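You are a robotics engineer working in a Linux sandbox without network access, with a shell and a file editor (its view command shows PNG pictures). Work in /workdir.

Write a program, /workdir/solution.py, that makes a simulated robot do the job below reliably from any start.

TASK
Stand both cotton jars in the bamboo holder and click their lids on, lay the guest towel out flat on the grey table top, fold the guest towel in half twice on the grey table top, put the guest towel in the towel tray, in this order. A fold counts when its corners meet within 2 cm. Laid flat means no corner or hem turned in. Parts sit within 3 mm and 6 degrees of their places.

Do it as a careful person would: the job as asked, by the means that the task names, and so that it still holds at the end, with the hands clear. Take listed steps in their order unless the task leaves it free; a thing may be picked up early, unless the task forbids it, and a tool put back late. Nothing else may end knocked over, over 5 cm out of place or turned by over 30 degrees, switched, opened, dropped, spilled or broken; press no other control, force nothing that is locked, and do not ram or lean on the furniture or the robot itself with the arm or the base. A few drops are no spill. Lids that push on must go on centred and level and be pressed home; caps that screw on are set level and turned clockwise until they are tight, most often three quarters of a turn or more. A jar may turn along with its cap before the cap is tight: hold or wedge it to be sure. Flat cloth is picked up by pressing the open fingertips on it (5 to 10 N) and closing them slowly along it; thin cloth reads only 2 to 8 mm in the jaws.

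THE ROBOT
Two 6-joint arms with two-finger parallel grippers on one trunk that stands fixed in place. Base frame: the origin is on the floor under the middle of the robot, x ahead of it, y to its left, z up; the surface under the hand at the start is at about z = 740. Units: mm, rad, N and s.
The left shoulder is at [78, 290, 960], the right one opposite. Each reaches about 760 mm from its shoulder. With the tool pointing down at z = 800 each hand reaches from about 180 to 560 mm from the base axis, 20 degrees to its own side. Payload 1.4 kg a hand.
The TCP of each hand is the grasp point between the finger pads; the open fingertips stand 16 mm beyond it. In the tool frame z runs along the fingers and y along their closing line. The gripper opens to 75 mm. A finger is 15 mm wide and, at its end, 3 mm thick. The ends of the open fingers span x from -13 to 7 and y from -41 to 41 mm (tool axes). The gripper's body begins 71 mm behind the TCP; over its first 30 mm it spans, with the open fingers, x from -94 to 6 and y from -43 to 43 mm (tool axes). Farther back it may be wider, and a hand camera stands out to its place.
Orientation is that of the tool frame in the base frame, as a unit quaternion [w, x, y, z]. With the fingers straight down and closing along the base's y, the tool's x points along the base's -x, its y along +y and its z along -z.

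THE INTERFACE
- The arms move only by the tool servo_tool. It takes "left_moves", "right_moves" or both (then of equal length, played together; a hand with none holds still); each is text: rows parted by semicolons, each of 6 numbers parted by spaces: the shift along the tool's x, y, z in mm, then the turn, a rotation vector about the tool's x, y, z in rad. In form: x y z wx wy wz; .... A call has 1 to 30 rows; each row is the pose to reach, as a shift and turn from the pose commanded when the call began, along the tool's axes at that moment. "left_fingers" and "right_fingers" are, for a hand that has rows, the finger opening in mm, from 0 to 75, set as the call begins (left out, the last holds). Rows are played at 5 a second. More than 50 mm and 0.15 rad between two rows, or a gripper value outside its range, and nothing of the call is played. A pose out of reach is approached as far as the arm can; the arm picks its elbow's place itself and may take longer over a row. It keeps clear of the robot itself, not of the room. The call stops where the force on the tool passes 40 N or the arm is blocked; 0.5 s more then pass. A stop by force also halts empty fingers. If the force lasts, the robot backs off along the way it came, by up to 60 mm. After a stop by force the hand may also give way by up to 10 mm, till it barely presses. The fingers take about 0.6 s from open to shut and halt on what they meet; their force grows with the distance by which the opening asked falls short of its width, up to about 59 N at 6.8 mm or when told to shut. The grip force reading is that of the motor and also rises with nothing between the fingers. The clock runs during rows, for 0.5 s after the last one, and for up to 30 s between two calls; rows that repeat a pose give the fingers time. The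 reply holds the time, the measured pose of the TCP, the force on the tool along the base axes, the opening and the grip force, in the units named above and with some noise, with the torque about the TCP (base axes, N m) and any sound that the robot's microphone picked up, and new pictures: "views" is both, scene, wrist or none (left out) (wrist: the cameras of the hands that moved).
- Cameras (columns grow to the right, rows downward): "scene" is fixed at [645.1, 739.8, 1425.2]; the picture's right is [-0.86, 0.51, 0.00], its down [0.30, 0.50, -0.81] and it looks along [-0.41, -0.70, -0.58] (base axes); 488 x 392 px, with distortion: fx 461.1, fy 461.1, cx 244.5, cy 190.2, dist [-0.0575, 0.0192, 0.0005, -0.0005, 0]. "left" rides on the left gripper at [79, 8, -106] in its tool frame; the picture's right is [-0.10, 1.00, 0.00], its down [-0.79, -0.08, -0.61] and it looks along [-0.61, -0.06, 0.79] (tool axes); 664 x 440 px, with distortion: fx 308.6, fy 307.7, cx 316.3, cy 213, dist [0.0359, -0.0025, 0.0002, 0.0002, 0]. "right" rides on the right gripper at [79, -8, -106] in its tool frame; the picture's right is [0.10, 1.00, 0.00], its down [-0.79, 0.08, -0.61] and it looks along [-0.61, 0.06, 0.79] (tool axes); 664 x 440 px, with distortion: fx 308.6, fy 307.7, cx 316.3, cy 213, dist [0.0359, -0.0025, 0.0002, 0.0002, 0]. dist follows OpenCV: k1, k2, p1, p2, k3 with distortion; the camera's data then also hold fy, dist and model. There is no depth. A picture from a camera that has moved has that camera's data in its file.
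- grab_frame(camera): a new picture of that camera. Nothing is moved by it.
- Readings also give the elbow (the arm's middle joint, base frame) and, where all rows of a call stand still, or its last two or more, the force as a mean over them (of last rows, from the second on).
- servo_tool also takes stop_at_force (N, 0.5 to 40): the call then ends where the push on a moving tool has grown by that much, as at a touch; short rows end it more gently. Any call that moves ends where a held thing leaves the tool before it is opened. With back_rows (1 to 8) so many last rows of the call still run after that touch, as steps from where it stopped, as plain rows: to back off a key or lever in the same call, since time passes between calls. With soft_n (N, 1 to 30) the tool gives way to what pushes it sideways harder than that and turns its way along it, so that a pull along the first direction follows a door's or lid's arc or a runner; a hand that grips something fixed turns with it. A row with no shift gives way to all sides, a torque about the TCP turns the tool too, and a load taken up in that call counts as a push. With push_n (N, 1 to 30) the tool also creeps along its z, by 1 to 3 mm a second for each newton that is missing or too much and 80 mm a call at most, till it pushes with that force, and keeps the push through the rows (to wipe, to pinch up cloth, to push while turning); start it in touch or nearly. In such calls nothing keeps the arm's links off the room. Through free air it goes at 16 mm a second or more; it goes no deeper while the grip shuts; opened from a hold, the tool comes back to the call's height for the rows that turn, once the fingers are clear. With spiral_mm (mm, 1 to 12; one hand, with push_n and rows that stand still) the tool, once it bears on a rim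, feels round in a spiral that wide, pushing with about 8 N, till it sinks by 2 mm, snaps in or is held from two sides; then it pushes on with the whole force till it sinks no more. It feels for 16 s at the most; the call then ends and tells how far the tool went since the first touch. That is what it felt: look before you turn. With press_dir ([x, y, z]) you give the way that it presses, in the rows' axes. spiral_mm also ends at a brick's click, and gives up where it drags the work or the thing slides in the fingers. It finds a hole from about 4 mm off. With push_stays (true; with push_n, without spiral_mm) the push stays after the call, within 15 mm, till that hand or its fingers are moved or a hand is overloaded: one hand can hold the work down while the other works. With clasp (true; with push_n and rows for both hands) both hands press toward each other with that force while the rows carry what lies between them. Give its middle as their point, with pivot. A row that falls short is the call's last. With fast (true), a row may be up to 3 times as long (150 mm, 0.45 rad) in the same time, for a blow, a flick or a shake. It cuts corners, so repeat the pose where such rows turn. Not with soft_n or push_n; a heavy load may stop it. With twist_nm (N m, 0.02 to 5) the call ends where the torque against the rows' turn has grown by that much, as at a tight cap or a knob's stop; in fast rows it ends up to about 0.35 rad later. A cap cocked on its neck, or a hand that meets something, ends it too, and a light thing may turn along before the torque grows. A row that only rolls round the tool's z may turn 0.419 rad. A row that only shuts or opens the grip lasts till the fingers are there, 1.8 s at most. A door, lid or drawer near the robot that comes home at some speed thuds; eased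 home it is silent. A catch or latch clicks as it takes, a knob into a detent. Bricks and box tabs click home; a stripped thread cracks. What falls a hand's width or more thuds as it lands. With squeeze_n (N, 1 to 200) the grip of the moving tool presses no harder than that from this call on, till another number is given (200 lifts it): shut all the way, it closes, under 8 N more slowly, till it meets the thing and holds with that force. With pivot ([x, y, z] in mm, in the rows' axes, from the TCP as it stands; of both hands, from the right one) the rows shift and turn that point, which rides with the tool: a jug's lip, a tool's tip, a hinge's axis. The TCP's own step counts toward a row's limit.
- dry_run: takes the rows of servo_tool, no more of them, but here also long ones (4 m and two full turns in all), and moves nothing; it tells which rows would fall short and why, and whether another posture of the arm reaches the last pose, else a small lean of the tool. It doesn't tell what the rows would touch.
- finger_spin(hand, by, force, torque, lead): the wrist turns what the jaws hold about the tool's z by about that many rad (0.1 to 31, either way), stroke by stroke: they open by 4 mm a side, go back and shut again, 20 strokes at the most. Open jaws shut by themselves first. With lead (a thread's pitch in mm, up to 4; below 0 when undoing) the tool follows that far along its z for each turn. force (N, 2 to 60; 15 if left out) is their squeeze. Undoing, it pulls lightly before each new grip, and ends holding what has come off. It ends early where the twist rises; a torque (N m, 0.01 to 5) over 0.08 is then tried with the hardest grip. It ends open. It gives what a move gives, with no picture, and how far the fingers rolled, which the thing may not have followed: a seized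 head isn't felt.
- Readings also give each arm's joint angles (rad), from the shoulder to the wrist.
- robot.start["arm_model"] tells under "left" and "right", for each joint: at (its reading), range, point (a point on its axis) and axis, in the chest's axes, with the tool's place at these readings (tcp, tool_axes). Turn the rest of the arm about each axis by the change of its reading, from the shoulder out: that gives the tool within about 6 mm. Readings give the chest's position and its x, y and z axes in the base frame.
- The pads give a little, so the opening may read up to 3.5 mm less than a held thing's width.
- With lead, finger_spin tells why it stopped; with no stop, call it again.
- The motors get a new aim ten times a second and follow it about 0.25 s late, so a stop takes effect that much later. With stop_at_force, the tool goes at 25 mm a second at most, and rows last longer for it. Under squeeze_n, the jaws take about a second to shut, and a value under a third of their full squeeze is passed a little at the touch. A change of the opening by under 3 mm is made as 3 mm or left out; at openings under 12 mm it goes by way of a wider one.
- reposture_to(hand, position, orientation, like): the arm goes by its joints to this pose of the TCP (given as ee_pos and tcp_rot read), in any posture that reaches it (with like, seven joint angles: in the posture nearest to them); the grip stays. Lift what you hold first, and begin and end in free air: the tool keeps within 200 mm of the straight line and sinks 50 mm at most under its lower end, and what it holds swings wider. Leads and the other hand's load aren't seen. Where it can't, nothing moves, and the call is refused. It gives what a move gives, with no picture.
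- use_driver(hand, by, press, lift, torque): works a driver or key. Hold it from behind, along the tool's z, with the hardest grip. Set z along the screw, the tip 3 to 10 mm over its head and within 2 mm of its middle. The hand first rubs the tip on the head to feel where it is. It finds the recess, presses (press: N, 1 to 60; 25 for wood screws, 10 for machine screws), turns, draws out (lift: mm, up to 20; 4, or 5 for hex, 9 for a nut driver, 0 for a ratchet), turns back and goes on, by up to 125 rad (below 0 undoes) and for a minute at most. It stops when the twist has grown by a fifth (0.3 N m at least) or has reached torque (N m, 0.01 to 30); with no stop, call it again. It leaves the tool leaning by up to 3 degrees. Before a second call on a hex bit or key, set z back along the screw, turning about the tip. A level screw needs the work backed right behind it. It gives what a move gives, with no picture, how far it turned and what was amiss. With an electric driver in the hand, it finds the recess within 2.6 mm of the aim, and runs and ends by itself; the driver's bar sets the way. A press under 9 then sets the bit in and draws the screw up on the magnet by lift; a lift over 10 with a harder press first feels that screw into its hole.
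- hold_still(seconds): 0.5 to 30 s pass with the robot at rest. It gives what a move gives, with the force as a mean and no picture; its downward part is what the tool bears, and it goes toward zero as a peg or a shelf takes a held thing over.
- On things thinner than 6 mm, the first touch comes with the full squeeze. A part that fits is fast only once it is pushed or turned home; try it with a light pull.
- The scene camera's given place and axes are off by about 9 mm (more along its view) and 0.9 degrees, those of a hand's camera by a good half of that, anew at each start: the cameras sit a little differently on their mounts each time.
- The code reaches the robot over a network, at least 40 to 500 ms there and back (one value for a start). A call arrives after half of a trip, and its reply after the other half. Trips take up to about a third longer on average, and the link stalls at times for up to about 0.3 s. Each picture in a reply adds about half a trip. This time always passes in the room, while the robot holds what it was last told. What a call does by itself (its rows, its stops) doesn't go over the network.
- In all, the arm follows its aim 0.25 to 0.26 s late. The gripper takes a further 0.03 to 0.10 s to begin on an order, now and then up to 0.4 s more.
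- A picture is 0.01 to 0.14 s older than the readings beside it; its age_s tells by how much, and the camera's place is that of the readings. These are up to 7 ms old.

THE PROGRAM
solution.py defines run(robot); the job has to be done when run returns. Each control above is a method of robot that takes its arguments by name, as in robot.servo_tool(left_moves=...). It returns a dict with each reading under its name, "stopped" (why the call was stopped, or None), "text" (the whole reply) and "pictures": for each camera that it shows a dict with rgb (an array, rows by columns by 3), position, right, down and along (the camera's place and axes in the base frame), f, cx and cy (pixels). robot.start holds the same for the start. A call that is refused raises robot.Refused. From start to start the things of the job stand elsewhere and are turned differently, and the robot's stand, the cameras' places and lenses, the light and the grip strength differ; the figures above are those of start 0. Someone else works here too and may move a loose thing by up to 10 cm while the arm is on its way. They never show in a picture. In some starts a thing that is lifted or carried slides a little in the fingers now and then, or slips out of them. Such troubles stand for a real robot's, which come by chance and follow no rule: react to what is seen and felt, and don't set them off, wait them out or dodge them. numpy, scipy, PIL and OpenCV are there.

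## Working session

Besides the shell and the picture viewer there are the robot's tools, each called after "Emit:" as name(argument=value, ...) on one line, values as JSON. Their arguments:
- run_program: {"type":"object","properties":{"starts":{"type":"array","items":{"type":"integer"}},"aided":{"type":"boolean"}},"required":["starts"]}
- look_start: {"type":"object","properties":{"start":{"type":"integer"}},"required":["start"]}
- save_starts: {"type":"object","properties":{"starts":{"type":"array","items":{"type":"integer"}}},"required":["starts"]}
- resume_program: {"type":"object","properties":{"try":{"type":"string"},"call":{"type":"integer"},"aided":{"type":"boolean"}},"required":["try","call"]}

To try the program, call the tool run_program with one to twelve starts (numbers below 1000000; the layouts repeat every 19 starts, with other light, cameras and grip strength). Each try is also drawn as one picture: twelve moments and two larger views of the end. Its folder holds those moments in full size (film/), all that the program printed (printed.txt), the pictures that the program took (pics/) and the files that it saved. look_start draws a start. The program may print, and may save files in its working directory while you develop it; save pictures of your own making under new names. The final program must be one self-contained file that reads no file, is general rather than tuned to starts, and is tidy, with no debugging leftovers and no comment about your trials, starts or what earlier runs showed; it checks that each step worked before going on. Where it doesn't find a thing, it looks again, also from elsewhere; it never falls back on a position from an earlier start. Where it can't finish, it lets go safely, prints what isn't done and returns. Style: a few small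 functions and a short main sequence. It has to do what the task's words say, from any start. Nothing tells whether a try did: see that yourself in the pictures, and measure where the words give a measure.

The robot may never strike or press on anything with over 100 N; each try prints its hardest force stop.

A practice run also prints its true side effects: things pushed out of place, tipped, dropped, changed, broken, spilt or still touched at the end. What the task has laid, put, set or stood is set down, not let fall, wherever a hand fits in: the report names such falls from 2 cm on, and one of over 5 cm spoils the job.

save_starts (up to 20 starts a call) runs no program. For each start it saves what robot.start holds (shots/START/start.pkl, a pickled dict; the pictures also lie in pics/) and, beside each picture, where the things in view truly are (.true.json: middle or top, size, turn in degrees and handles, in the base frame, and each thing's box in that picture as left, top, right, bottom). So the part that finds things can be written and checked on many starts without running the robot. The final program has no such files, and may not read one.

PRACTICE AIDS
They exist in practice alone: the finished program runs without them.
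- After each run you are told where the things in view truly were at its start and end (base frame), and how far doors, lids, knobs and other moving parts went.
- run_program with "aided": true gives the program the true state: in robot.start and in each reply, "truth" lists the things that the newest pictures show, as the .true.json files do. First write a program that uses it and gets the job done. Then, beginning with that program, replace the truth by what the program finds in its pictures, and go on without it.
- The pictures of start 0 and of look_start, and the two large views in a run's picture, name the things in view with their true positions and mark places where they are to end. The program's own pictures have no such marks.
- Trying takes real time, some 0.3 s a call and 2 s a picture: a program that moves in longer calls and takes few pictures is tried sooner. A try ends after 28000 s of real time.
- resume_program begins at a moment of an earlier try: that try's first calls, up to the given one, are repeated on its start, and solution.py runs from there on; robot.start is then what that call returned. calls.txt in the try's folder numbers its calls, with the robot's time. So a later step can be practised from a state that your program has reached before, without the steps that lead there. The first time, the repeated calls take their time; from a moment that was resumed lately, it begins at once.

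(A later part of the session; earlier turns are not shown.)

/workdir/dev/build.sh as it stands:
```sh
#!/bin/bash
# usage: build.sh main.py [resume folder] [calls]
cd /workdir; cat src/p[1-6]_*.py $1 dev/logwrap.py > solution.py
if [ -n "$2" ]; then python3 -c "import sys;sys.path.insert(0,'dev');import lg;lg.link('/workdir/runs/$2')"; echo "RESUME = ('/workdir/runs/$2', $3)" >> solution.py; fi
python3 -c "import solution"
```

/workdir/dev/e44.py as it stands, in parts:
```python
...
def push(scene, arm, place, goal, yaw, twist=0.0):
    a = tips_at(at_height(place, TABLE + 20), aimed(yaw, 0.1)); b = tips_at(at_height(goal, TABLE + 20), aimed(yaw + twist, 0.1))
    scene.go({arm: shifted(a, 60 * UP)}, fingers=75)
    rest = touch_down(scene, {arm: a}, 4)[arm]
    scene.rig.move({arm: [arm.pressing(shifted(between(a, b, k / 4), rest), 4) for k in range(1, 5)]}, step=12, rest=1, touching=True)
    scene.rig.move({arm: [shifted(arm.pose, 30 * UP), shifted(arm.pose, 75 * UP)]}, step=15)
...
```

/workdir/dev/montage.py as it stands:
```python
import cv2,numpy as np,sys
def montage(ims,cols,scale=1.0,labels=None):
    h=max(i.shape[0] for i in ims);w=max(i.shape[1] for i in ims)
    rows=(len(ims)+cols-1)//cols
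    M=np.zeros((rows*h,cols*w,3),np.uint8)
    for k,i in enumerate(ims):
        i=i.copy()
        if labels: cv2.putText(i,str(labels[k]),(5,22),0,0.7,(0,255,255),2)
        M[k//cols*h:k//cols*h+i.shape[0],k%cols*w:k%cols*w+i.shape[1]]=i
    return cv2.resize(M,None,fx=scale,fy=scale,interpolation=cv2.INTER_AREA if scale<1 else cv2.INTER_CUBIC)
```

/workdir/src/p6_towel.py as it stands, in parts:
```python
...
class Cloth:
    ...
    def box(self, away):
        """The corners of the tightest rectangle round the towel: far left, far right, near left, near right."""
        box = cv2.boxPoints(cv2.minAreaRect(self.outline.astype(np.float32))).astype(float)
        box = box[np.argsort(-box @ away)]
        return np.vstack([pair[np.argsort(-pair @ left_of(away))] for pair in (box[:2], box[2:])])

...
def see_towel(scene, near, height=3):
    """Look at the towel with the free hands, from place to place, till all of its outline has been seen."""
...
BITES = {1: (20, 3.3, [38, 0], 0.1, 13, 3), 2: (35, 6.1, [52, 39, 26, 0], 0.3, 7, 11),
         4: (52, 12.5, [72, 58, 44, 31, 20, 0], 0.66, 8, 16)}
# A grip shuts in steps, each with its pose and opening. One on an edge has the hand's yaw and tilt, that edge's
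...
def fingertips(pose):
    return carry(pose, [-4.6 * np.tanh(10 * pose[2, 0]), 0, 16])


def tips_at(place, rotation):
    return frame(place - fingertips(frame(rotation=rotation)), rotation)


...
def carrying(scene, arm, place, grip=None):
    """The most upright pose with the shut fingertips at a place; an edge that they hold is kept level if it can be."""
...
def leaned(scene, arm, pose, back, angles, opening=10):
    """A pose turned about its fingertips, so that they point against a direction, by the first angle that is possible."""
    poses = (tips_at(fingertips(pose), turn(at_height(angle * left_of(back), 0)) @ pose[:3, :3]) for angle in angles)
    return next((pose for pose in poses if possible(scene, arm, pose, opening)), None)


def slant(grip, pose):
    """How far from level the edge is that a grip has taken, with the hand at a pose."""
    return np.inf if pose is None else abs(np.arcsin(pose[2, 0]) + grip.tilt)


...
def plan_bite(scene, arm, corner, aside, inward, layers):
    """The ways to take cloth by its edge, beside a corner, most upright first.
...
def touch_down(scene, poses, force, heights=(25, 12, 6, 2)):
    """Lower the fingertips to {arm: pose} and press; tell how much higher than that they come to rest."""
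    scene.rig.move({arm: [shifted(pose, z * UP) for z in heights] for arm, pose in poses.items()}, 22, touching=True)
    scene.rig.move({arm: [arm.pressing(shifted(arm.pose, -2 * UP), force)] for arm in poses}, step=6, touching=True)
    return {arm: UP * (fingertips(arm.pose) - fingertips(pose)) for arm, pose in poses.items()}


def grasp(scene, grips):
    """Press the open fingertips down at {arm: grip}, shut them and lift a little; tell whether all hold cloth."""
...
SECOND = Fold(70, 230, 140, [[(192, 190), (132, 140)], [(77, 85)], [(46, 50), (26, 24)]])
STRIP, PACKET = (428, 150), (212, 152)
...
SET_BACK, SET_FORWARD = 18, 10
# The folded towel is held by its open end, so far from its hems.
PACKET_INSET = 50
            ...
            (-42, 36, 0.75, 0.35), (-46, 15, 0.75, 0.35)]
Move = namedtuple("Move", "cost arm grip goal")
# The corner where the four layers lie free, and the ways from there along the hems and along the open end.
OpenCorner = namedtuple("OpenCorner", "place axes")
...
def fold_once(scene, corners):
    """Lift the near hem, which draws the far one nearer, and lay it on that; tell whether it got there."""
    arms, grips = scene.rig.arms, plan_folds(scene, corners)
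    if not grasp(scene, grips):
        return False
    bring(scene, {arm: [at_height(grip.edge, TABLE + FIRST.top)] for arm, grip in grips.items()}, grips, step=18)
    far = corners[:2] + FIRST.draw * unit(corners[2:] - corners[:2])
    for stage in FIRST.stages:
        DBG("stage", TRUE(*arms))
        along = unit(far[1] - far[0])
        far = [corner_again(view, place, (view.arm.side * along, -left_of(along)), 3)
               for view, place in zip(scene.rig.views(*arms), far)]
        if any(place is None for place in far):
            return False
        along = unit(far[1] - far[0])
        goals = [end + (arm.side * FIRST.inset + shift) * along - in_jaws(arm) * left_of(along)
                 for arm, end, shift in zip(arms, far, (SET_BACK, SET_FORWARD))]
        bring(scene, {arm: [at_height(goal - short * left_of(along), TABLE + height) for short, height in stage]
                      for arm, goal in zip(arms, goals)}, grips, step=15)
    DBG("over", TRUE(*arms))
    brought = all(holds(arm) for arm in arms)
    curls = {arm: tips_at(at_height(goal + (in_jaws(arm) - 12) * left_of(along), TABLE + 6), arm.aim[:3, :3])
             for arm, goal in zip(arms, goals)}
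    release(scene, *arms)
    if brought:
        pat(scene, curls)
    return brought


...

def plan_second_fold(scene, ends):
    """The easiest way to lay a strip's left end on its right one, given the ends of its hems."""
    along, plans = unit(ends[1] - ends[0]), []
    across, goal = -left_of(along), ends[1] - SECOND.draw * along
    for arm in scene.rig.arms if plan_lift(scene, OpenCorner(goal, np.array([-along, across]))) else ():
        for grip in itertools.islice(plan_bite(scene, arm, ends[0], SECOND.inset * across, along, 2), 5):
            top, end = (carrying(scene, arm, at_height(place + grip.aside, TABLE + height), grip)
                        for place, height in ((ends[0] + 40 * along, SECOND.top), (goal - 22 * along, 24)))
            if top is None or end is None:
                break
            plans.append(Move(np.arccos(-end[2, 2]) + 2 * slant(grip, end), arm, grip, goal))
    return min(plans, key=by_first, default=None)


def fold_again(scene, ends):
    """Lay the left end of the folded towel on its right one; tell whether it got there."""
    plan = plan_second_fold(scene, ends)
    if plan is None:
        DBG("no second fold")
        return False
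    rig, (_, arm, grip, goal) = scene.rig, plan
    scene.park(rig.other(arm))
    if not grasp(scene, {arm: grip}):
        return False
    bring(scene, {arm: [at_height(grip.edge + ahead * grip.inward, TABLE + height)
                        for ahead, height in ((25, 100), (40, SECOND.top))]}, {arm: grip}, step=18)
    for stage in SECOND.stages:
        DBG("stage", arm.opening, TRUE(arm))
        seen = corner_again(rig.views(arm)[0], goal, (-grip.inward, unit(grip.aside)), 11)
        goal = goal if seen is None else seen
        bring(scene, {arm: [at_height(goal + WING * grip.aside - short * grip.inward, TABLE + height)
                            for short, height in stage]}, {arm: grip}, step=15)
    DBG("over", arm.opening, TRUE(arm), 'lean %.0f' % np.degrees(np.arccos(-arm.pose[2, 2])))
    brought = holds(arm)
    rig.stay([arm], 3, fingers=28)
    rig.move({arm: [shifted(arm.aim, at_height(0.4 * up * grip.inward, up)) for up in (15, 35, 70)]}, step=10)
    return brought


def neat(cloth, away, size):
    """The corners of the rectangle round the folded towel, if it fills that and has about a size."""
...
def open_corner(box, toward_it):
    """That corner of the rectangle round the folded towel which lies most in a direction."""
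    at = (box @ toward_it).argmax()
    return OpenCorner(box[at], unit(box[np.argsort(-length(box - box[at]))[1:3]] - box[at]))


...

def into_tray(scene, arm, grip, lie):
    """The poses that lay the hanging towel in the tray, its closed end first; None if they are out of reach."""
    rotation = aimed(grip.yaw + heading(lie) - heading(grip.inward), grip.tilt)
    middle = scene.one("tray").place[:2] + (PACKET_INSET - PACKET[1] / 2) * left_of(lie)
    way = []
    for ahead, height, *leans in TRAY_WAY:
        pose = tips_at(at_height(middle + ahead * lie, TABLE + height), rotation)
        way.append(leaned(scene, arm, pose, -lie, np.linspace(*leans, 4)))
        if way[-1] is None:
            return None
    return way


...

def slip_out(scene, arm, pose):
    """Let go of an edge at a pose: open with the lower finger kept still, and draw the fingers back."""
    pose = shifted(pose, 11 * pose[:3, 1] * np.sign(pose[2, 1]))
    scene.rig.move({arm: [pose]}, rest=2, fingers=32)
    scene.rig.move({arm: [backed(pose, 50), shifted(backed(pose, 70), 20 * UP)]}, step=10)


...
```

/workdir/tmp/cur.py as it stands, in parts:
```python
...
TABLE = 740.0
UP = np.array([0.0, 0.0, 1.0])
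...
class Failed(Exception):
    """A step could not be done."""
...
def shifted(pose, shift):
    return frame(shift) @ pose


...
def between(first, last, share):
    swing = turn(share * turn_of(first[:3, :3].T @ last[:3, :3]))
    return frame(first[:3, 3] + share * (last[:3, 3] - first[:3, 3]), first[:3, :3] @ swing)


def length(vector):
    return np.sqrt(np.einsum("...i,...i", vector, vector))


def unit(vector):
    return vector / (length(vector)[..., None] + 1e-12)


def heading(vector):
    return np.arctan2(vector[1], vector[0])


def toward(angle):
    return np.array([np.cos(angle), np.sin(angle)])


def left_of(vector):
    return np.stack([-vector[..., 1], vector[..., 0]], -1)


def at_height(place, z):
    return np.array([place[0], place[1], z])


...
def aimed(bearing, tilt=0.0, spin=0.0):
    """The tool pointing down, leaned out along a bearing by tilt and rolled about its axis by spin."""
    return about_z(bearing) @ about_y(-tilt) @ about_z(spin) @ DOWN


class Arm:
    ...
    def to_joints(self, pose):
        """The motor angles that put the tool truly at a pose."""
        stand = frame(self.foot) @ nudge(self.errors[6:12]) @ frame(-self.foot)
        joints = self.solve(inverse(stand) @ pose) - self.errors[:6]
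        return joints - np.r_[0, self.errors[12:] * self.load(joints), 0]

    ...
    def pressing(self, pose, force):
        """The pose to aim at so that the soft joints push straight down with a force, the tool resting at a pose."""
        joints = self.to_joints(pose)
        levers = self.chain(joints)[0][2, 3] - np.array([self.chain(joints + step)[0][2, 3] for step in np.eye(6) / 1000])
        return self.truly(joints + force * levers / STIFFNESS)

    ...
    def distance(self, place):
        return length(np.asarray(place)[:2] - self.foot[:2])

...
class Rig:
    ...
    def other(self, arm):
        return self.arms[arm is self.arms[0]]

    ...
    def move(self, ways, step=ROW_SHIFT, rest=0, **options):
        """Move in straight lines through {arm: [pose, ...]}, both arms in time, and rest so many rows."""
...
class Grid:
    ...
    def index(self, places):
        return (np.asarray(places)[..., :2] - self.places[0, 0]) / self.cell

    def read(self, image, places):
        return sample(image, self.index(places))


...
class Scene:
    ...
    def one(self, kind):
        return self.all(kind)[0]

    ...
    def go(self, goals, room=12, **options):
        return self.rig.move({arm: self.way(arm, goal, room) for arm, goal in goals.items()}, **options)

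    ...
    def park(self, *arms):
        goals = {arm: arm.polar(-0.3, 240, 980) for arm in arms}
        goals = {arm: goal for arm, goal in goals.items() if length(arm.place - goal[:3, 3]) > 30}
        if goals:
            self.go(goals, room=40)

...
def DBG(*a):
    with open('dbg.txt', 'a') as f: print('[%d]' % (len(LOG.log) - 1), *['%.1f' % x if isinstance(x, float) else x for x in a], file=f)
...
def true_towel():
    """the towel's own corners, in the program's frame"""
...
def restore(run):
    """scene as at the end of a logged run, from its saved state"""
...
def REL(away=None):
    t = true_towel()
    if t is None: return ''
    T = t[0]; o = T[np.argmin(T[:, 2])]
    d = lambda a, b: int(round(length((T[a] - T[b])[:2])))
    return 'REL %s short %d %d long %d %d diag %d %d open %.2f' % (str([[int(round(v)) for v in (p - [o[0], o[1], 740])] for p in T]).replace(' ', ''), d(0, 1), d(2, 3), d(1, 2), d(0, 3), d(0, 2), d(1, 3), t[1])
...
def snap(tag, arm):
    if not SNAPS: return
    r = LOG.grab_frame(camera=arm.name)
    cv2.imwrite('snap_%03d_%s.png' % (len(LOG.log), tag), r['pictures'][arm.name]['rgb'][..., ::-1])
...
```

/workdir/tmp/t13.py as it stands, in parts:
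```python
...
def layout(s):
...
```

Emit:
resume_program(try="052_start28", call=146, aided=true)

```text
start 28: the program ran to its end; ended at 429 s after 59 calls; force stops 1, the hardest at 40 N; side effects: none; picture: runs/086_start28/film.png
truly, at the start (base frame, mm): bamboo holder middle [525.0, 292.0, 750.0], turned -91.0 degrees; cotton bud jar middle [339.0, 170.0, 775.0], turned 154.0 degrees; cotton pad jar middle [630.0, 260.0, 775.0], turned 59.0 degrees; bamboo lid middle [412.0, 359.0, 754.0], turned -68.0 degrees; bamboo lid middle [436.0, 237.0, 754.0], turned -45.0 degrees; guest towel middle [453.0, -78.0, 759.0], its own corners [[406.0, -113.0, 743.0], [519.0, -169.0, 743.0], [523.0, 89.0, 743.0], [333.0, -101.0, 762.0]], 35% lying open; grey table top top [588.0, -50.0, 740.0], turned -90.0 degrees; tray top [438.0, -425.0, 746.0], turned -90.0 degrees
truly, at the end (base frame, mm): bamboo holder middle [525.0, 291.0, 750.0], turned -91.0 degrees; cotton bud jar middle [526.0, 333.0, 783.0], turned -177.0 degrees; cotton pad jar middle [523.0, 247.0, 783.0], turned 56.0 degrees; bamboo lid middle [523.0, 247.0, 826.0], turned -84.0 degrees; bamboo lid middle [526.0, 333.0, 826.0], turned -31.0 degrees; guest towel middle [413.0, -102.0, 753.0], its own corners [[483.0, -214.0, 746.0], [462.0, -213.0, 751.0], [447.0, -214.0, 754.0], [473.0, -190.0, 752.0]], 28% lying open; grey table top top [588.0, -50.0, 740.0], turned -90.0 degrees; tray top [438.0, -425.0, 746.0], turned -90.0 degrees; towel tray middle [438.0, -425.0, 752.0], turned -90.0 degrees
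variant 0 {'way': [[(25, 110, 0.66), (80, 170, 0.66), (130, 215, 0.66), (190, 215, 0.66)], [(190, 200, 0.66), (150, 165, 0.66)], [(100, 140, 0.66), (70, 110, 0.66)], [(25, 50, 0.66), (0, 12, 0.66)]], 'snaps': (0, 1)}
calls 60 clock 429.2 real 209
```

Emit:
resume_program(try="052_start28", call=146, aided=true)

```text
start 28: the program ran to its end; ended at 429 s after 59 calls; force stops 0; side effects: none; picture: runs/087_start28/film.png
truly, at the start (base frame, mm): bamboo holder middle [525.0, 292.0, 750.0], turned -91.0 degrees; cotton bud jar middle [339.0, 170.0, 775.0], turned 154.0 degrees; cotton pad jar middle [630.0, 260.0, 775.0], turned 59.0 degrees; bamboo lid middle [412.0, 359.0, 754.0], turned -68.0 degrees; bamboo lid middle [436.0, 237.0, 754.0], turned -45.0 degrees; guest towel middle [453.0, -78.0, 759.0], its own corners [[406.0, -113.0, 743.0], [519.0, -169.0, 743.0], [523.0, 89.0, 743.0], [333.0, -101.0, 762.0]], 35% lying open; grey table top top [588.0, -50.0, 740.0], turned -90.0 degrees; tray top [438.0, -425.0, 746.0], turned -90.0 degrees
truly, at the end (base frame, mm): bamboo holder middle [525.0, 291.0, 750.0], turned -91.0 degrees; cotton bud jar middle [526.0, 333.0, 783.0], turned -177.0 degrees; cotton pad jar middle [523.0, 247.0, 783.0], turned 56.0 degrees; bamboo lid middle [523.0, 247.0, 826.0], turned -84.0 degrees; bamboo lid middle [526.0, 333.0, 826.0], turned -31.0 degrees; guest towel middle [363.0, -78.0, 754.0], its own corners [[362.0, -200.0, 744.0], [344.0, -198.0, 748.0], [367.0, -199.0, 749.0], [411.0, -177.0, 743.0]], 28% lying open; grey table top top [588.0, -50.0, 740.0], turned -90.0 degrees; tray top [438.0, -425.0, 746.0], turned -90.0 degrees; towel tray middle [438.0, -425.0, 752.0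], turned -90.0 degrees
variant 1 {'way': [[(25, 110, 0.66), (80, 170, 0.1), (130, 215, -0.4), (190, 215, -0.4)], [(190, 200, -0.4), (150, 165, 0.1)], [(100, 140, 0.66), (70, 110, 0.66)], [(25, 50, 0.66), (0, 12, 0.66)]], 'snaps': (0, 1)}
calls 60 clock 428.8 real 268
```

```bash
cd /workdir; cat runs/08[67]*/dbg.txt | grep -v -e "lifted left" -e "] p " -e variant -e aim -e JAM| cut -c1-170; cat runs/08[67]*/err.txt
```

```text
[1] before op 75.2 z 260 end [198. 138.] [[-3,-1,3],[1,-3,8],[4,0,14],[-1,3,19]] max 7
[11] lifted op 9.2 z  28 end [164.  62.] [[-2,-1,3],[2,-3,8],[5,-1,14],[-4,4,20]] max 9
[12] part0  op 9.2 z 212 end [ 3. 62.] [[-13,-1,31],[-4,-4,38],[4,-8,42],[13,13,72]] max 30
[14] part1  op 9.2 z 160 end [37. 59.] [[-12,4,6],[4,-1,3],[14,-7,3],[-7,4,16]] max 29
[16] part2  op 9.2 z 106 end [122.  57.] [[-9,7,4],[6,-2,8],[12,-11,11],[-9,6,14]] max 27
[17] part3  op 9.2 z  13 end [173.  54.] [[-7,7,5],[6,-3,8],[11,-11,11],[-10,7,14]] max 28
[19] end    op 32.0 z  91 end [210.  54.] [[-7,7,5],[6,-3,8],[10,-11,11],[-9,7,14]] max 27
[22] before op 75.2 z 210 end [137. 115.] [[-7,7,5],[6,-2,8],[11,-11,11],[-9,7,14]] max 27
[31] lifted op 9.6 z  28 end [161.  61.] [[-6,7,5],[6,-2,9],[10,-11,11],[-9,7,15]] max 26
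[32] part0  op 9.6 z 216 end [14. 71.] [[-27,-2,37],[-1,-2,44],[12,-9,48],[17,12,85]] max 47
[34] part1  op 9.6 z 163 end [32. 57.] [[-16,8,6],[3,-2,4],[15,-13,3],[-1,7,22]] max 37
[36] part2  op 9.6 z 111 end [114.  56.] [[-13,10,5],[6,-2,9],[16,-15,11],[-9,7,14]] max 37
[37] part3  op 9.6 z  15 end [173.  54.] [[-9,11,5],[7,-3,9],[14,-15,12],[-12,7,13]] max 34
[39] end    op 32.4 z  91 end [211.  54.] [[-10,11,5],[7,-2,9],[14,-16,11],[-11,7,13]] max 36
[42] before op 75.2 z 210 end [150. 107.] [[-10,11,5],[7,-2,9],[14,-15,11],[-12,7,13]] max 36
[51] lifted op 10.4 z  31 end [158.  55.] [[-8,10,5],[7,-2,9],[12,-16,12],[-12,8,13]] max 35
[52] part0  op 10.4 z 216 end [23. 81.] [[-11,10,35],[-7,-5,44],[10,-14,58],[8,9,101]] max 32
[54] part1  op 10.4 z 165 end [27. 64.] [[-1,16,6],[3,-5,8],[7,-17,13],[-8,6,36]] max 34
[56] part2  op 10.4 z 108 end [104.  61.] [[4,18,6],[6,-3,11],[9,-18,14],[-19,4,12]] max 36
[57] part3  op 10.4 z  17 end [170.  55.] [[5,18,6],[6,-4,11],[7,-19,14],[-19,5,12]] max 37
[59] end    op 32.4 z  91 end [209.  56.] [[5,17,6],[6,-4,11],[8,-19,14],[-18,5,12]] max 36
[1] before op 75.2 z 260 end [198. 138.] [[-3,-1,3],[1,-3,8],[4,0,14],[-1,3,19]] max 7
[11] lifted op 9.2 z  28 end [166.  60.] [[-2,-1,3],[1,-2,8],[4,-1,14],[-4,5,20]] max 10
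[12] part0  op 8.8 z 155 end [29. 88.] [[-1,-2,3],[3,-3,8],[7,-2,13],[-10,6,18]] max 19
[14] part1  op 8.8 z 153 end [25. 90.] [[-1,-2,3],[3,-2,8],[7,-1,13],[-9,5,17]] max 17
[16] part2  op 8.8 z 105 end [42. 43.] [[-1,-2,3],[3,-2,8],[7,-2,14],[-9,5,18]] max 17
[17] part3  op 8.8 z  21 end [93. 39.] [[0,-2,3],[3,-2,8],[7,-2,14],[-11,6,19]] max 20
[19] end    op 32.0 z  92 end [147.  32.] [[0,-1,3],[4,-2,8],[7,-3,14],[-10,6,17]] max 20
[22] before op 74.8 z 211 end [-18. 114.] [[1,-1,3],[4,2,8],[7,3,14],[-12,-4,17]] max 20
[31] lifted op 7.6 z  28 end [69. 71.] [[1,-1,3],[4,0,8],[7,3,14],[-12,-3,16]] max 20
[32] part0  op 7.2 z 216 end [-0. 83.] [[-6,-10,33],[1,-3,41],[3,10,53],[2,4,85]] max 22
[34] part1  op 7.2 z 165 end [-1. 71.] [[3,0,7],[14,-1,5],[-1,9,12],[-16,-7,29]] max 30
[36] part2  op 6.8 z 112 end [79. 70.] [[1,-4,3],[14,-4,5],[1,7,7],[-15,0,16]] max 29
[37] part3  op 6.8 z  13 end [153.  75.] [[0,-6,3],[13,-8,5],[8,5,7],[-20,9,6]] max 38
[39] end    op 32.0 z  88 end [184. 106.] [[0,-6,3],[12,-9,5],[8,5,7],[-20,10,7]] max 37
[42] before op 74.8 z 212 end [99. 95.] [[-1,-6,3],[10,-11,5],[9,3,7],[-18,14,7]] max 37
[51] lifted op 8.8 z  31 end [156.  73.] [[0,-6,3],[11,-14,5],[10,0,7],[-21,20,6]] max 46
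[52] part0  op 8.0 z 215 end [  2. 113.] [[-5,-3,42],[-1,-13,48],[6,1,70],[-1,14,119]] max 27
[54] part1  op 8.0 z 167 end [12. 91.] [[3,-2,5],[21,-13,6],[2,1,12],[-26,13,47]] max 54
[56] part2  op 7.6 z 108 end [90. 88.] [[11,0,4],[25,-12,8],[7,3,9],[-43,8,3]] max 71
[57] part3  op 7.6 z  15 end [167.  80.] [[11,-3,4],[20,-18,8],[7,0,9],[-38,21,3]] max 70
[59] end    op 31.6 z  92 end [202.  89.] [[11,-3,4],[20,-18,8],[7,0,9],[-38,21,3]] max 70cat: 'runs/08[67]*/err.txt': No such file or directory
```

```bash
cd /workdir; cp -r src tmp/src_ctx16; python3 - <<'E'
s=open('src/p6_towel.py').read()
def rep(a,b):
    global s
    assert s.count(a)==1,(a,s.count(a)); s=s.replace(a,b)
rep("zip(arms, far, (SET_BACK, SET_FORWARD))","zip(arms, far, (-SET_FORWARD, -SET_BACK))")
a=s.index("def plan_second_fold"); b=s.index("def fold_again")
s=s[:a]+'''def plan_second_fold(scene, ends):
    """The easiest way to lay a strip's right end on its left one, given the ends of its hems."""
    along, plans = unit(ends[0] - ends[1]), []
    across, goal = left_of(along), ends[0] - SECOND.draw * along
    for arm in scene.rig.arms if plan_drag(scene, OpenCorner(goal - PACKET[0] * along, np.array([along, across]))) else ():
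        for grip in itertools.islice(plan_bite(scene, arm, ends[1], SECOND.inset * across, along, 2), 5):
            top, end = (carrying(scene, arm, at_height(place + grip.aside, TABLE + height), grip)
                        for place, height in ((ends[1] + 40 * along, SECOND.top), (goal - 22 * along, 24)))
            if top is None or end is None:
                break
            plans.append(Move(np.arccos(-end[2, 2]) + 2 * slant(grip, end), arm, grip, goal))
    return min(plans, key=by_first, default=None)


'''+s[b:]
rep("Lay the left end of the folded towel on its right one","Lay the right end of the folded towel on its left one")
rep("4: (52, 12.5, [72, 58, 44, 31, 20, 0], 0.66, 8, 16)}","4: (45, 13, [66, 52, 39, 27, 0], 0.66, 8, 14)}")
a=s.index("def into_tray"); b=s.index("def slip_out")
s=s[:a]+'''def towing(scene, arm, grip, tail, way, stance):
    """The hand's pose when it draws the folded towel a way, with the towel's tail at a place; None if out of reach."""
    ahead, height, lean = stance
    turned = grip._replace(yaw=grip.yaw + way - heading(-grip.inward))
    pose = carrying(scene, arm, at_height(tail + ahead * toward(way), TABLE + height), turned)
    return pose if pose is None else leaned(scene, arm, pose, toward(way), np.linspace(lean, 0, 4))


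def into_tray(scene, arm, grip):
    """The hand's poses that draw the folded towel over the tray's rim, swing it lengthwise and lay it down."""
    tray = scene.one("tray")
    lie = min((tray.pose[:2, 1], -tray.pose[:2, 1]), key=lambda lie: lie @ (tray.place - arm.foot)[:2])
    start, end = grip.edge + (PACKET[0] - TAIL) * grip.inward, tray.place[:2] - PIVOT * lie
    first, second, third = np.unwrap([heading(-grip.inward), heading(end - start), heading(lie)])
    steps = [(start, first, stance) for stance in RISE]
    steps += [(tail, second, RISE[-1]) for tail in np.linspace(start, end, 4)]
    steps += [(end, way, RISE[-1]) for way in np.linspace(second, third + OVER * np.sign(third - second), 6)[1:]]
    steps += [(end, third, stance) for stance in SINK]
    way = [towing(scene, arm, grip, *step) for step in steps]
    return None if any(pose is None for pose in way) else way


def plan_drag(scene, corner):
    """The hand and grip that take the folded towel by its closed end, and their way into the tray."""
    inward, across = corner.axes
    arm = min(scene.rig.arms, key=lambda arm: arm.distance(scene.one("tray").place))
    for grip in itertools.islice(plan_bite(scene, arm, corner.place, PACKET[1] / 2 * across, inward, 4), 4):
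        way = into_tray(scene, arm, grip)
        if way:
            return Move(grip.cost, arm, grip, way)
    return None


'''+s[b:]
a=s.index("# The folded towel is held by its open end"); b=s.index("Move = namedtuple")
s=s[:a]+'''# The folded towel is drawn by its closed end. Its tail, which stays on the ground, is so long from its middle, and is
# swung round so far beyond the tray's middle. The hand's stances: how far ahead of that tail, how high, how far it leans.
TAIL, PIVOT, OVER = 25, 55, 0.0
RISE = [(128, 60, 0.6), (85, 115, 0.3)]
SINK = [(85, 121, 0.3), (128, 66, 0.66), (146, 28, 0.66)]
'''+s[b:]
open('src/p6_towel.py','w').write(s)
E
cat > dev/e45.py <<'E'
def Q(tag, arm, along=None):
    """own corners: u = protrusion along the packet, v = outward at the hems"""
    T = true_towel()[0][ORDER]; f = fingertips(arm.pose); tray = SCENE.one('tray')
    if along is None: along = unit(arm.pose[:2, 1]) * np.sign(arm.pose[:2, 1] @ (T.mean(0) - f)[:2])
    M = np.array([along, -left_of(along)])
    P = np.c_[(T - T.mean(0))[:, :2] @ M.T, T[:, 2] - TABLE]
    DBG('%-6s op %.1f z %3.0f end %s in tray %s' % (tag, arm.opening, f[2] - TABLE, (M @ (T.mean(0) - f)[:2]).round(), (T.mean(0) - tray.place)[:2].round()), str(P.round().astype(int).tolist()).replace(' ', ''), 'max %.0f' % length(T[:, None, :2] - T[:, :2]).max())
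def run(robot):
    global ORDER
    rig, scene = restore('052_start28'); away = np.array([1., 0]); scene.park(*rig.arms)
    strip = neat(see_towel(scene, np.array([430., -110]), 8), away, STRIP)
    fold_again(scene, strip[:2])
    cloth = see_towel(scene, strip.mean(0), 12); neat(cloth, away, PACKET)
    corner = open_corner(cloth.box(away), away - left_of(away)); ORDER = np.argsort(true_towel()[0][:, 2])
    _, arm, grip, way = plan_drag(scene, corner); scene.park(rig.other(arm))
    DBG('READY', corner, [int(np.degrees(np.arcsin(p[2, 1]))) for p in way])
    Q('before', arm, grip.inward)
    if not grasp(scene, {arm: grip}): raise Failed('no grip')
    Q('lifted', arm)
    for k, part in enumerate([way[:2], way[2:4], way[4:5], way[5:6], way[6:9], way[9:11], way[11:]]):
        rig.move({arm: part}, step=12); Q('part%d' % k, arm); snap('p', arm)
    slip_out(scene, arm, way[-1]); Q('end', arm)
    see_towel(scene, scene.one('tray').place[:2], 18)
E
dev/build.sh dev/e45.py; grep -n "box" runs/052_start28/dbg.txt | cut -c1-150
```

```text
78:[127] box [[496.0, 137.0], [497.0, -305.0], [335.0, 136.0], [337.0, -305.0]] [441.5 160.6] fill 0.85 REL [[5,-410,6],[3,-413,17],[3,-16,21],[0,0,4]
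94:[146] box [[508.0, 37.0], [500.0, -177.0], [347.0, 43.0], [339.0, -171.0]] [214.2 161.3] fill 0.94 REL [[0,0,3],[-2,-4,8],[1,-7,14],[4,-2,19]] shor
109:[167] box [[298.0, -368.0], [518.0, -347.0], [312.0, -521.0], [532.0, -501.0]] [221.5 153.9] fill 0.91 REL [[0,0,10],[-14,13,12],[-22,15,16],[-2,-
155:[251] box [[501.0, 144.0], [501.0, -302.0], [342.0, 144.0], [342.0, -301.0]] [445.9 159.8] fill 0.85 REL [[-1,-407,9],[-2,-409,21],[6,-13,14],[0,0
```

Emit:
resume_program(try="052_start28", call=127, aided=true)

```text
start 28: the program ran to its end; ended at 305 s after 5 calls; force stops 0; side effects: none; picture: runs/088_start28/film.png
truly, at the start (base frame, mm): bamboo holder middle [525.0, 292.0, 750.0], turned -91.0 degrees; cotton bud jar middle [339.0, 170.0, 775.0], turned 154.0 degrees; cotton pad jar middle [630.0, 260.0, 775.0], turned 59.0 degrees; bamboo lid middle [412.0, 359.0, 754.0], turned -68.0 degrees; bamboo lid middle [436.0, 237.0, 754.0], turned -45.0 degrees; guest towel middle [453.0, -78.0, 759.0], its own corners [[406.0, -113.0, 743.0], [519.0, -169.0, 743.0], [523.0, 89.0, 743.0], [333.0, -101.0, 762.0]], 35% lying open; grey table top top [588.0, -50.0, 740.0], turned -90.0 degrees; tray top [438.0, -425.0, 746.0], turned -90.0 degrees
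truly, at the end (base frame, mm): bamboo holder middle [525.0, 291.0, 750.0], turned -91.0 degrees; cotton bud jar middle [526.0, 333.0, 783.0], turned -177.0 degrees; cotton pad jar middle [523.0, 247.0, 783.0], turned 56.0 degrees; bamboo lid middle [523.0, 247.0, 826.0], turned -84.0 degrees; bamboo lid middle [526.0, 333.0, 826.0], turned -31.0 degrees; guest towel middle [420.0, -84.0, 746.0], its own corners [[498.0, -284.0, 746.0], [496.0, -287.0, 757.0], [494.0, 110.0, 761.0], [491.0, 126.0, 744.0]], 52% lying open; grey table top top [588.0, -50.0, 740.0], turned -90.0 degrees; tray top [438.0, -425.0, 746.0], turned -90.0 degrees; towel tray middle [438.0, -425.0, 752.0], turned -90.0 degrees
TypeError('cannot unpack non-iterable NoneType object') []
calls 6 clock 305.4 real 9
```

```bash
cd /workdir; cat runs/088*/dbg.txt | grep -v -e "] p " -e variant -e JAM| cut -c1-190; cat runs/088*/err.txt
```

```text
[3] seen 2 views [[492,-285,746],[490,-288,757],[491,109,761],[488,125,744]] 0.52
[3] box [[496.0, 136.0], [496.0, -296.0], [338.0, 136.0], [338.0, -296.0]] [431.8 158. ] fill 0.88 REL [[5,-410,6],[3,-413,17],[3,-16,21],[0,0,4]] short 4 16 long 397 410 diag 394 413 open 0
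[3] no second fold
[5] seen 2 views [[492,-285,746],[490,-288,757],[491,109,761],[488,125,744]] 0.52
[5] box [[495.0, 131.0], [493.0, -295.0], [337.0, 132.0], [336.0, -294.0]] [425.9 157.4] fill 0.89 REL [[5,-410,6],[3,-413,17],[3,-16,21],[0,0,4]] short 4 16 long 397 410 diag 394 413 open 0
Traceback (most recent call last):
  File "solution.py", line 2283, in run
    try: _run(LOG)
         ~~~~^^^^^
  File "solution.py", line 2236, in run
    _, arm, grip, way = plan_drag(scene, corner); scene.park(rig.other(arm))
    ^^^^^^^^^^^^^^^^^
TypeError: cannot unpack non-iterable NoneType object
```

```bash
cd /workdir; cat > tmp/t62.py <<'E'
import sys;sys.path.insert(0,'/workdir/tmp');from t13 import *
sc,tw=layout(9);arm=sc.rig.arms[1]
T=S.towing
def tw2(scene,arm,grip,*st):
    p=T(scene,arm,grip,*st);print(np.round(st[0]),round(np.degrees(st[1])),st[2],None if p is None else (S.fingertips(p).round(),np.degrees(np.arcsin(p[2,:2])).round(),np.degrees(arm.to_joints(p)).round()));return p
S.towing=tw2
c=S.OpenCorner(np.array([496.,-216]),np.array([[0,1.],[-1,0]]))
print(S.plan_drag(sc,c) is not None)
E
python3 tmp/t62.py | head -40
```

```text
[420. -29.] -90 (128, 60, 0.6) (array([ 420., -157.,  800.]), array([ 0., 34.]), array([ 6., 40., 96., 39., 55.,  7.]))
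[420. -29.] -90 (85, 115, 0.3) (array([ 420., -114.,  855.]), array([ 0., 17.]), array([18., 36., 83., 54., 73., 19.]))
[420. -29.] -80 (85, 115, 0.3) (array([ 435., -113.,  855.]), array([ 0., 17.]), array([18., 43., 71., 63., 72.,  8.]))
[ 444. -161.] -80 (85, 115, 0.3) (array([ 460., -245.,  855.]), array([ 0., 17.]), array([  1.,  45.,  68.,  69.,  73., -10.]))
[ 469. -293.] -80 (85, 115, 0.3) (array([ 484., -377.,  855.]), array([ 0., 11.]), array([-12.,  56.,  47.,  81.,  79., -23.]))
[ 493. -425.] -80 (85, 115, 0.3) (array([ 508., -509.,  855.]), array([-5., -5.]), array([-21.,  61.,  36.,  75.,  92., -32.]))
[ 493. -425.] -100 (85, 115, 0.3) (array([ 479., -509.,  855.]), array([-6., 10.]), array([-29.,  61.,  36.,  80.,  79., -18.]))
[ 493. -425.] -120 (85, 115, 0.3) (array([ 451., -499.,  855.]), array([ 0., 17.]), array([-34.,  54.,  53.,  74.,  73.,  -4.]))
[ 493. -425.] -140 (85, 115, 0.3) (array([ 428., -480.,  855.]), array([ 0., 17.]), array([-35.,  38.,  80.,  57.,  73.,  16.]))
[ 493. -425.] -160 (85, 115, 0.3) (array([ 413., -454.,  855.]), array([ 0., 17.]), array([-34.,  26.,  99.,  44.,  76.,  37.]))
[ 493. -425.] -180 (85, 115, 0.3) (array([ 408., -425.,  855.]), array([ 0., 17.]), array([-30.,  17., 113.,  35.,  82.,  61.]))
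[ 493. -425.] -180 (85, 121, 0.3) (array([ 408., -425.,  861.]), array([ 0., 17.]), array([-30.,  16., 113.,  36.,  82.,  61.]))
[ 493. -425.] -180 (128, 66, 0.66) (array([ 365., -425.,  806.]), array([ 0., 38.]), array([-41.,  12., 146.,  -9.,  66.,  55.]))
[ 493. -425.] -180 (146, 28, 0.66) (array([ 347., -425.,  768.]), array([ 0., 38.]), array([-44.,  20., 151., -20.,  65.,  52.]))
True
```

```bash
cd /workdir; python3 - <<'E'
s=open('dev/e45.py').read()
s=s.replace("def run(robot):","""def push(scene, arm, place, goal, yaw, z=20, force=4):
    a = tips_at(at_height(place, TABLE + z), aimed(yaw, 0.1)); b = tips_at(at_height(goal, TABLE + z), aimed(yaw, 0.1))
    scene.go({arm: shifted(a, 60 * UP)}, fingers=75)
    rest = touch_down(scene, {arm: a}, force)[arm]
    scene.rig.move({arm: [arm.pressing(shifted(between(a, b, k / 4), rest), force) for k in range(1, 5)]}, step=12, rest=1, touching=True)
    scene.rig.move({arm: [shifted(arm.pose, 30 * UP), shifted(arm.pose, 75 * UP)]}, step=15)
def run(robot):""")
s=s.replace("scene.park(*rig.arms)\n","scene.park(*rig.arms)\n    push(scene, rig.arms[0], [420, 30], [420, 80], 0, 8); DBG(REL())\n")
s=s.replace("[430., -110]","[430., -50]")
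open('dev/e45.py','w').write(s)
E
dev/build.sh dev/e45.py
```

```text
(no output)
```

Emit:
resume_program(try="052_start28", call=127, aided=true)

```text
start 28: the program ran to its end; ended at 398 s after 57 calls; force stops 0; side effects: none; picture: runs/089_start28/film.png
truly, at the start (base frame, mm): bamboo holder middle [525.0, 292.0, 750.0], turned -91.0 degrees; cotton bud jar middle [339.0, 170.0, 775.0], turned 154.0 degrees; cotton pad jar middle [630.0, 260.0, 775.0], turned 59.0 degrees; bamboo lid middle [412.0, 359.0, 754.0], turned -68.0 degrees; bamboo lid middle [436.0, 237.0, 754.0], turned -45.0 degrees; guest towel middle [453.0, -78.0, 759.0], its own corners [[406.0, -113.0, 743.0], [519.0, -169.0, 743.0], [523.0, 89.0, 743.0], [333.0, -101.0, 762.0]], 35% lying open; grey table top top [588.0, -50.0, 740.0], turned -90.0 degrees; tray top [438.0, -425.0, 746.0], turned -90.0 degrees
truly, at the end (base frame, mm): bamboo holder middle [525.0, 291.0, 750.0], turned -91.0 degrees; cotton bud jar middle [526.0, 333.0, 783.0], turned -177.0 degrees; cotton pad jar middle [523.0, 247.0, 783.0], turned 56.0 degrees; bamboo lid middle [523.0, 247.0, 826.0], turned -84.0 degrees; bamboo lid middle [526.0, 333.0, 826.0], turned -31.0 degrees; guest towel middle [410.0, -427.0, 760.0], its own corners [[491.0, -492.0, 771.0], [527.0, -487.0, 759.0], [514.0, -479.0, 755.0], [526.0, -470.0, 750.0]], 25% lying open; grey table top top [588.0, -50.0, 740.0], turned -90.0 degrees; tray top [438.0, -425.0, 746.0], turned -90.0 degrees; towel tray middle [438.0, -425.0, 752.0], turned -90.0 degrees
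calls 58 clock 397.9 real 151
```

```bash
cd /workdir; cat runs/089*/dbg.txt | grep -v -e "] p " -e variant -e JAM| cut -c1-190; cat runs/089*/err.txt
```

```text
[6] REL [[5,-416,6],[3,-419,17],[4,-16,20],[0,0,4]] short 4 16 long 403 416 diag 400 419 open 0.52
[8] seen 2 views [[490,-245,746],[488,-248,757],[489,155,760],[485,171,744]] 0.52
[8] box [[494.0, 178.0], [494.0, -260.0], [336.0, 178.0], [336.0, -260.0]] [437.7 157.8] fill 0.88 REL [[5,-416,6],[3,-419,17],[4,-16,20],[0,0,4]] short 4 16 long 403 416 diag 400 419 open 0
[11] aim right [ 4.7 10. ] corner [ 493.7 -259.8]
[17] lifted right tilt 7 rest 1 op 4.8 [[470,-240,763],[479,-242,772],[489,151,759],[484,166,744]] 0.48 r[417,-217,765]
[18] stage 4.8 [[485,-233,978],[490,-240,988],[494,27,759],[488,42,744]] 0.33 r[425,-218,969]
[19] again right [493.8  37.9] [ 5.9 -4. ]
[20] stage 4.8 [[491,-108,883],[495,-118,894],[494,27,759],[489,42,744]] 0.27 r[432,-97,881]
[21] again right [497.9  32. ] [-1.1 -0. ]
[22] stage 4.8 [[493,-54,828],[498,-64,838],[494,27,759],[489,42,744]] 0.27 r[434,-44,825]
[23] again right [497.9  33.1] [-0. -2.]
[24] over 4.8 [[493,-9,775],[499,-18,787],[495,31,750],[488,44,744]] 0.27 r[433,2,762] lean 5
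[28] seen 2 views [[496,10,768],[503,47,753],[495,30,749],[488,43,743]] 0.27
[28] box [[506.0, 49.0], [518.0, -169.0], [341.0, 40.0], [354.0, -178.0]] [218.3 164.8] fill 0.92 REL [[8,-33,28],[15,5,13],[7,-13,9],[0,0,3]] short 39 15 long 20 34 diag 20 16 open 0.27
[29] READY OpenCorner(place=array([ 518.1, -169.2]), axes=array([[-0.1,  1. ],
       [-1. , -0.1]])) [34, 17, 17, 17, 11, -12, 9, 17, 17, 17, 17, 17, 37, 37]
[29] before op 75.2 z 235 end [173. 156.] in tray [ 64. 459.] [[11,-7,3],[-3,-1,9],[15,8,13],[-23,-1,28]] max 39
[31] aim right [3.4 2.2] corner [ 518.1 -169.2]
[39] lifted right tilt 11 rest 1 op 10.0 [[492,13,768],[498,50,753],[490,32,749],[483,45,743]] 0.25 r[435,-130,770]
[39] lifted op 10.0 z  30 end [161.  66.] in tray [ 59. 461.] [[10,-7,3],[-3,-1,9],[14,8,13],[-22,0,28]] max 37
[40] part0  op 10.0 z 114 end [102.  63.] in tray [ 60. 463.] [[10,-9,3],[-4,-2,9],[15,7,13],[-21,3,25]] max 36
[42] part1  op 10.0 z 113 end [109.  72.] in tray [ 87. 327.] [[10,-8,3],[-3,-2,9],[14,8,13],[-21,2,25]] max 36
[44] part2  op 10.0 z 115 end [118.  75.] in tray [109. 193.] [[11,-7,3],[-3,-2,9],[13,8,13],[-21,2,25]] max 35
[46] part3  op 9.6 z 113 end [109.  71.] in tray [124.  35.] [[11,-9,10],[-3,-2,15],[12,7,19],[-21,4,33]] max 35
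[48] part4  op 9.6 z 115 end [109.  64.] in tray [113. -33.] [[11,-10,10],[-2,-2,15],[13,5,19],[-22,7,31]] max 38
[50] part5  op 9.6 z 115 end [110.  57.] in tray [ 80. -55.] [[10,-12,10],[-3,-2,15],[14,4,19],[-21,10,31]] max 38
[52] part6  op 8.8 z  29 end [166.  54.] in tray [ 76. -57.] [[12,-12,10],[-1,-3,15],[12,5,18],[-24,10,30]] max 42
[55] end    op 32.0 z 109 end [202.  54.] in tray [ 76. -57.] [[11,-12,10],[-1,-3,15],[13,5,19],[-23,10,31]] max 41
[57] seen 2 views [[484,-493,771],[520,-489,759],[507,-481,755],[519,-472,750]] 0.25cat: 'runs/089*/err.txt': No such file or directory
```

```bash
cd /workdir; python3 - <<'E'
import sys,glob,cv2;sys.path.insert(0,'dev')
from montage import montage
F=sorted(glob.glob('runs/089_start28/snap_*.png'));T=sorted(glob.glob('runs/089_start28/top_*.png'))
ims=[cv2.imread(f)[:,112:552] for f in F]+[cv2.resize(cv2.imread(f)[120:360,120:360],(440,440)) for f in T[-2:]]
cv2.imwrite('tmp/v.png',montage(ims,5,0.7,[f[-10:-4] for f in F+T[-2:]]))
E
```

```text
(no output)
```

View /workdir/tmp/v.png

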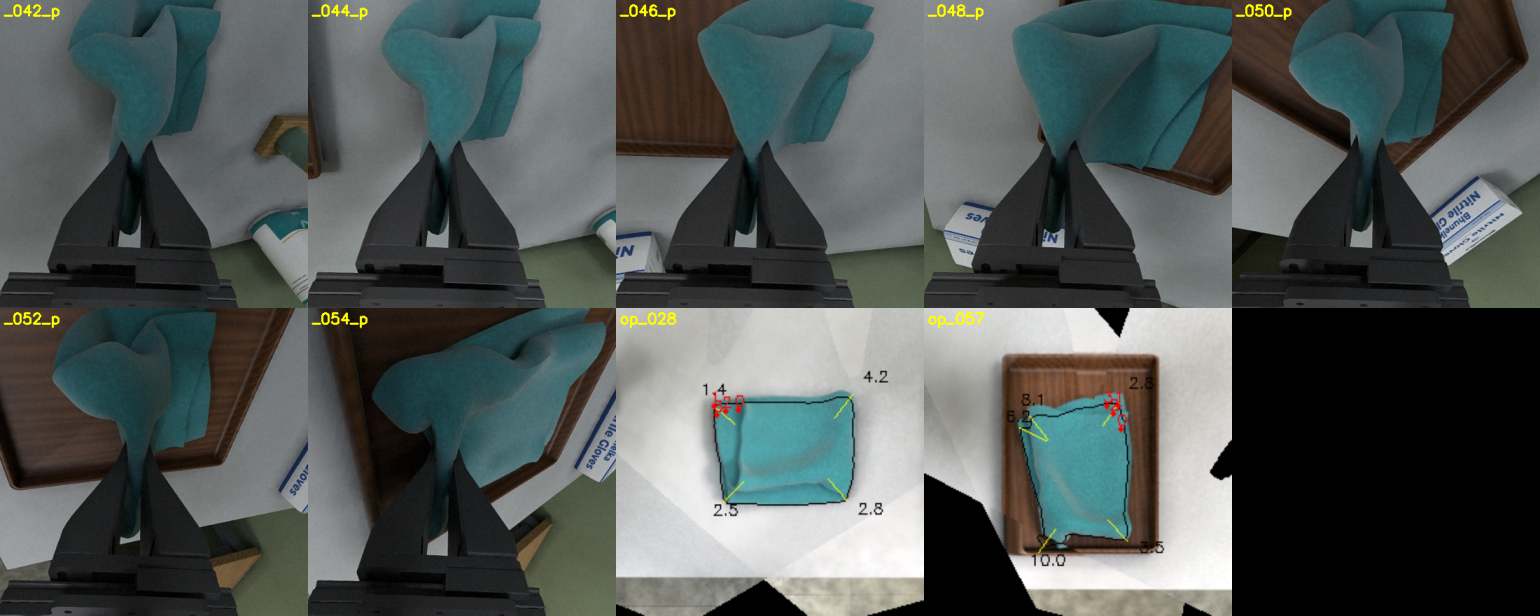

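```bash
cd /workdir; python3 - <<'E'
import sys,glob,cv2;sys.path.insert(0,'dev')
from montage import montage
F=sorted(glob.glob('runs/085_start28/snap_*_e.png'))+sorted(glob.glob('runs/086_start28/snap_*_e.png'))[:1]+sorted(glob.glob('runs/089_start28/pics/*right.png'))[-1:]
print(F)
cv2.imwrite('tmp/v.png',montage([cv2.imread(f) for f in F],2,1,[f[5:30] for f in F]))
E
```

```text
['runs/085_start28/snap_026_e.png', 'runs/085_start28/snap_049_e.png', 'runs/086_start28/snap_023_e.png', 'runs/089_start28/pics/221_right.png']
```

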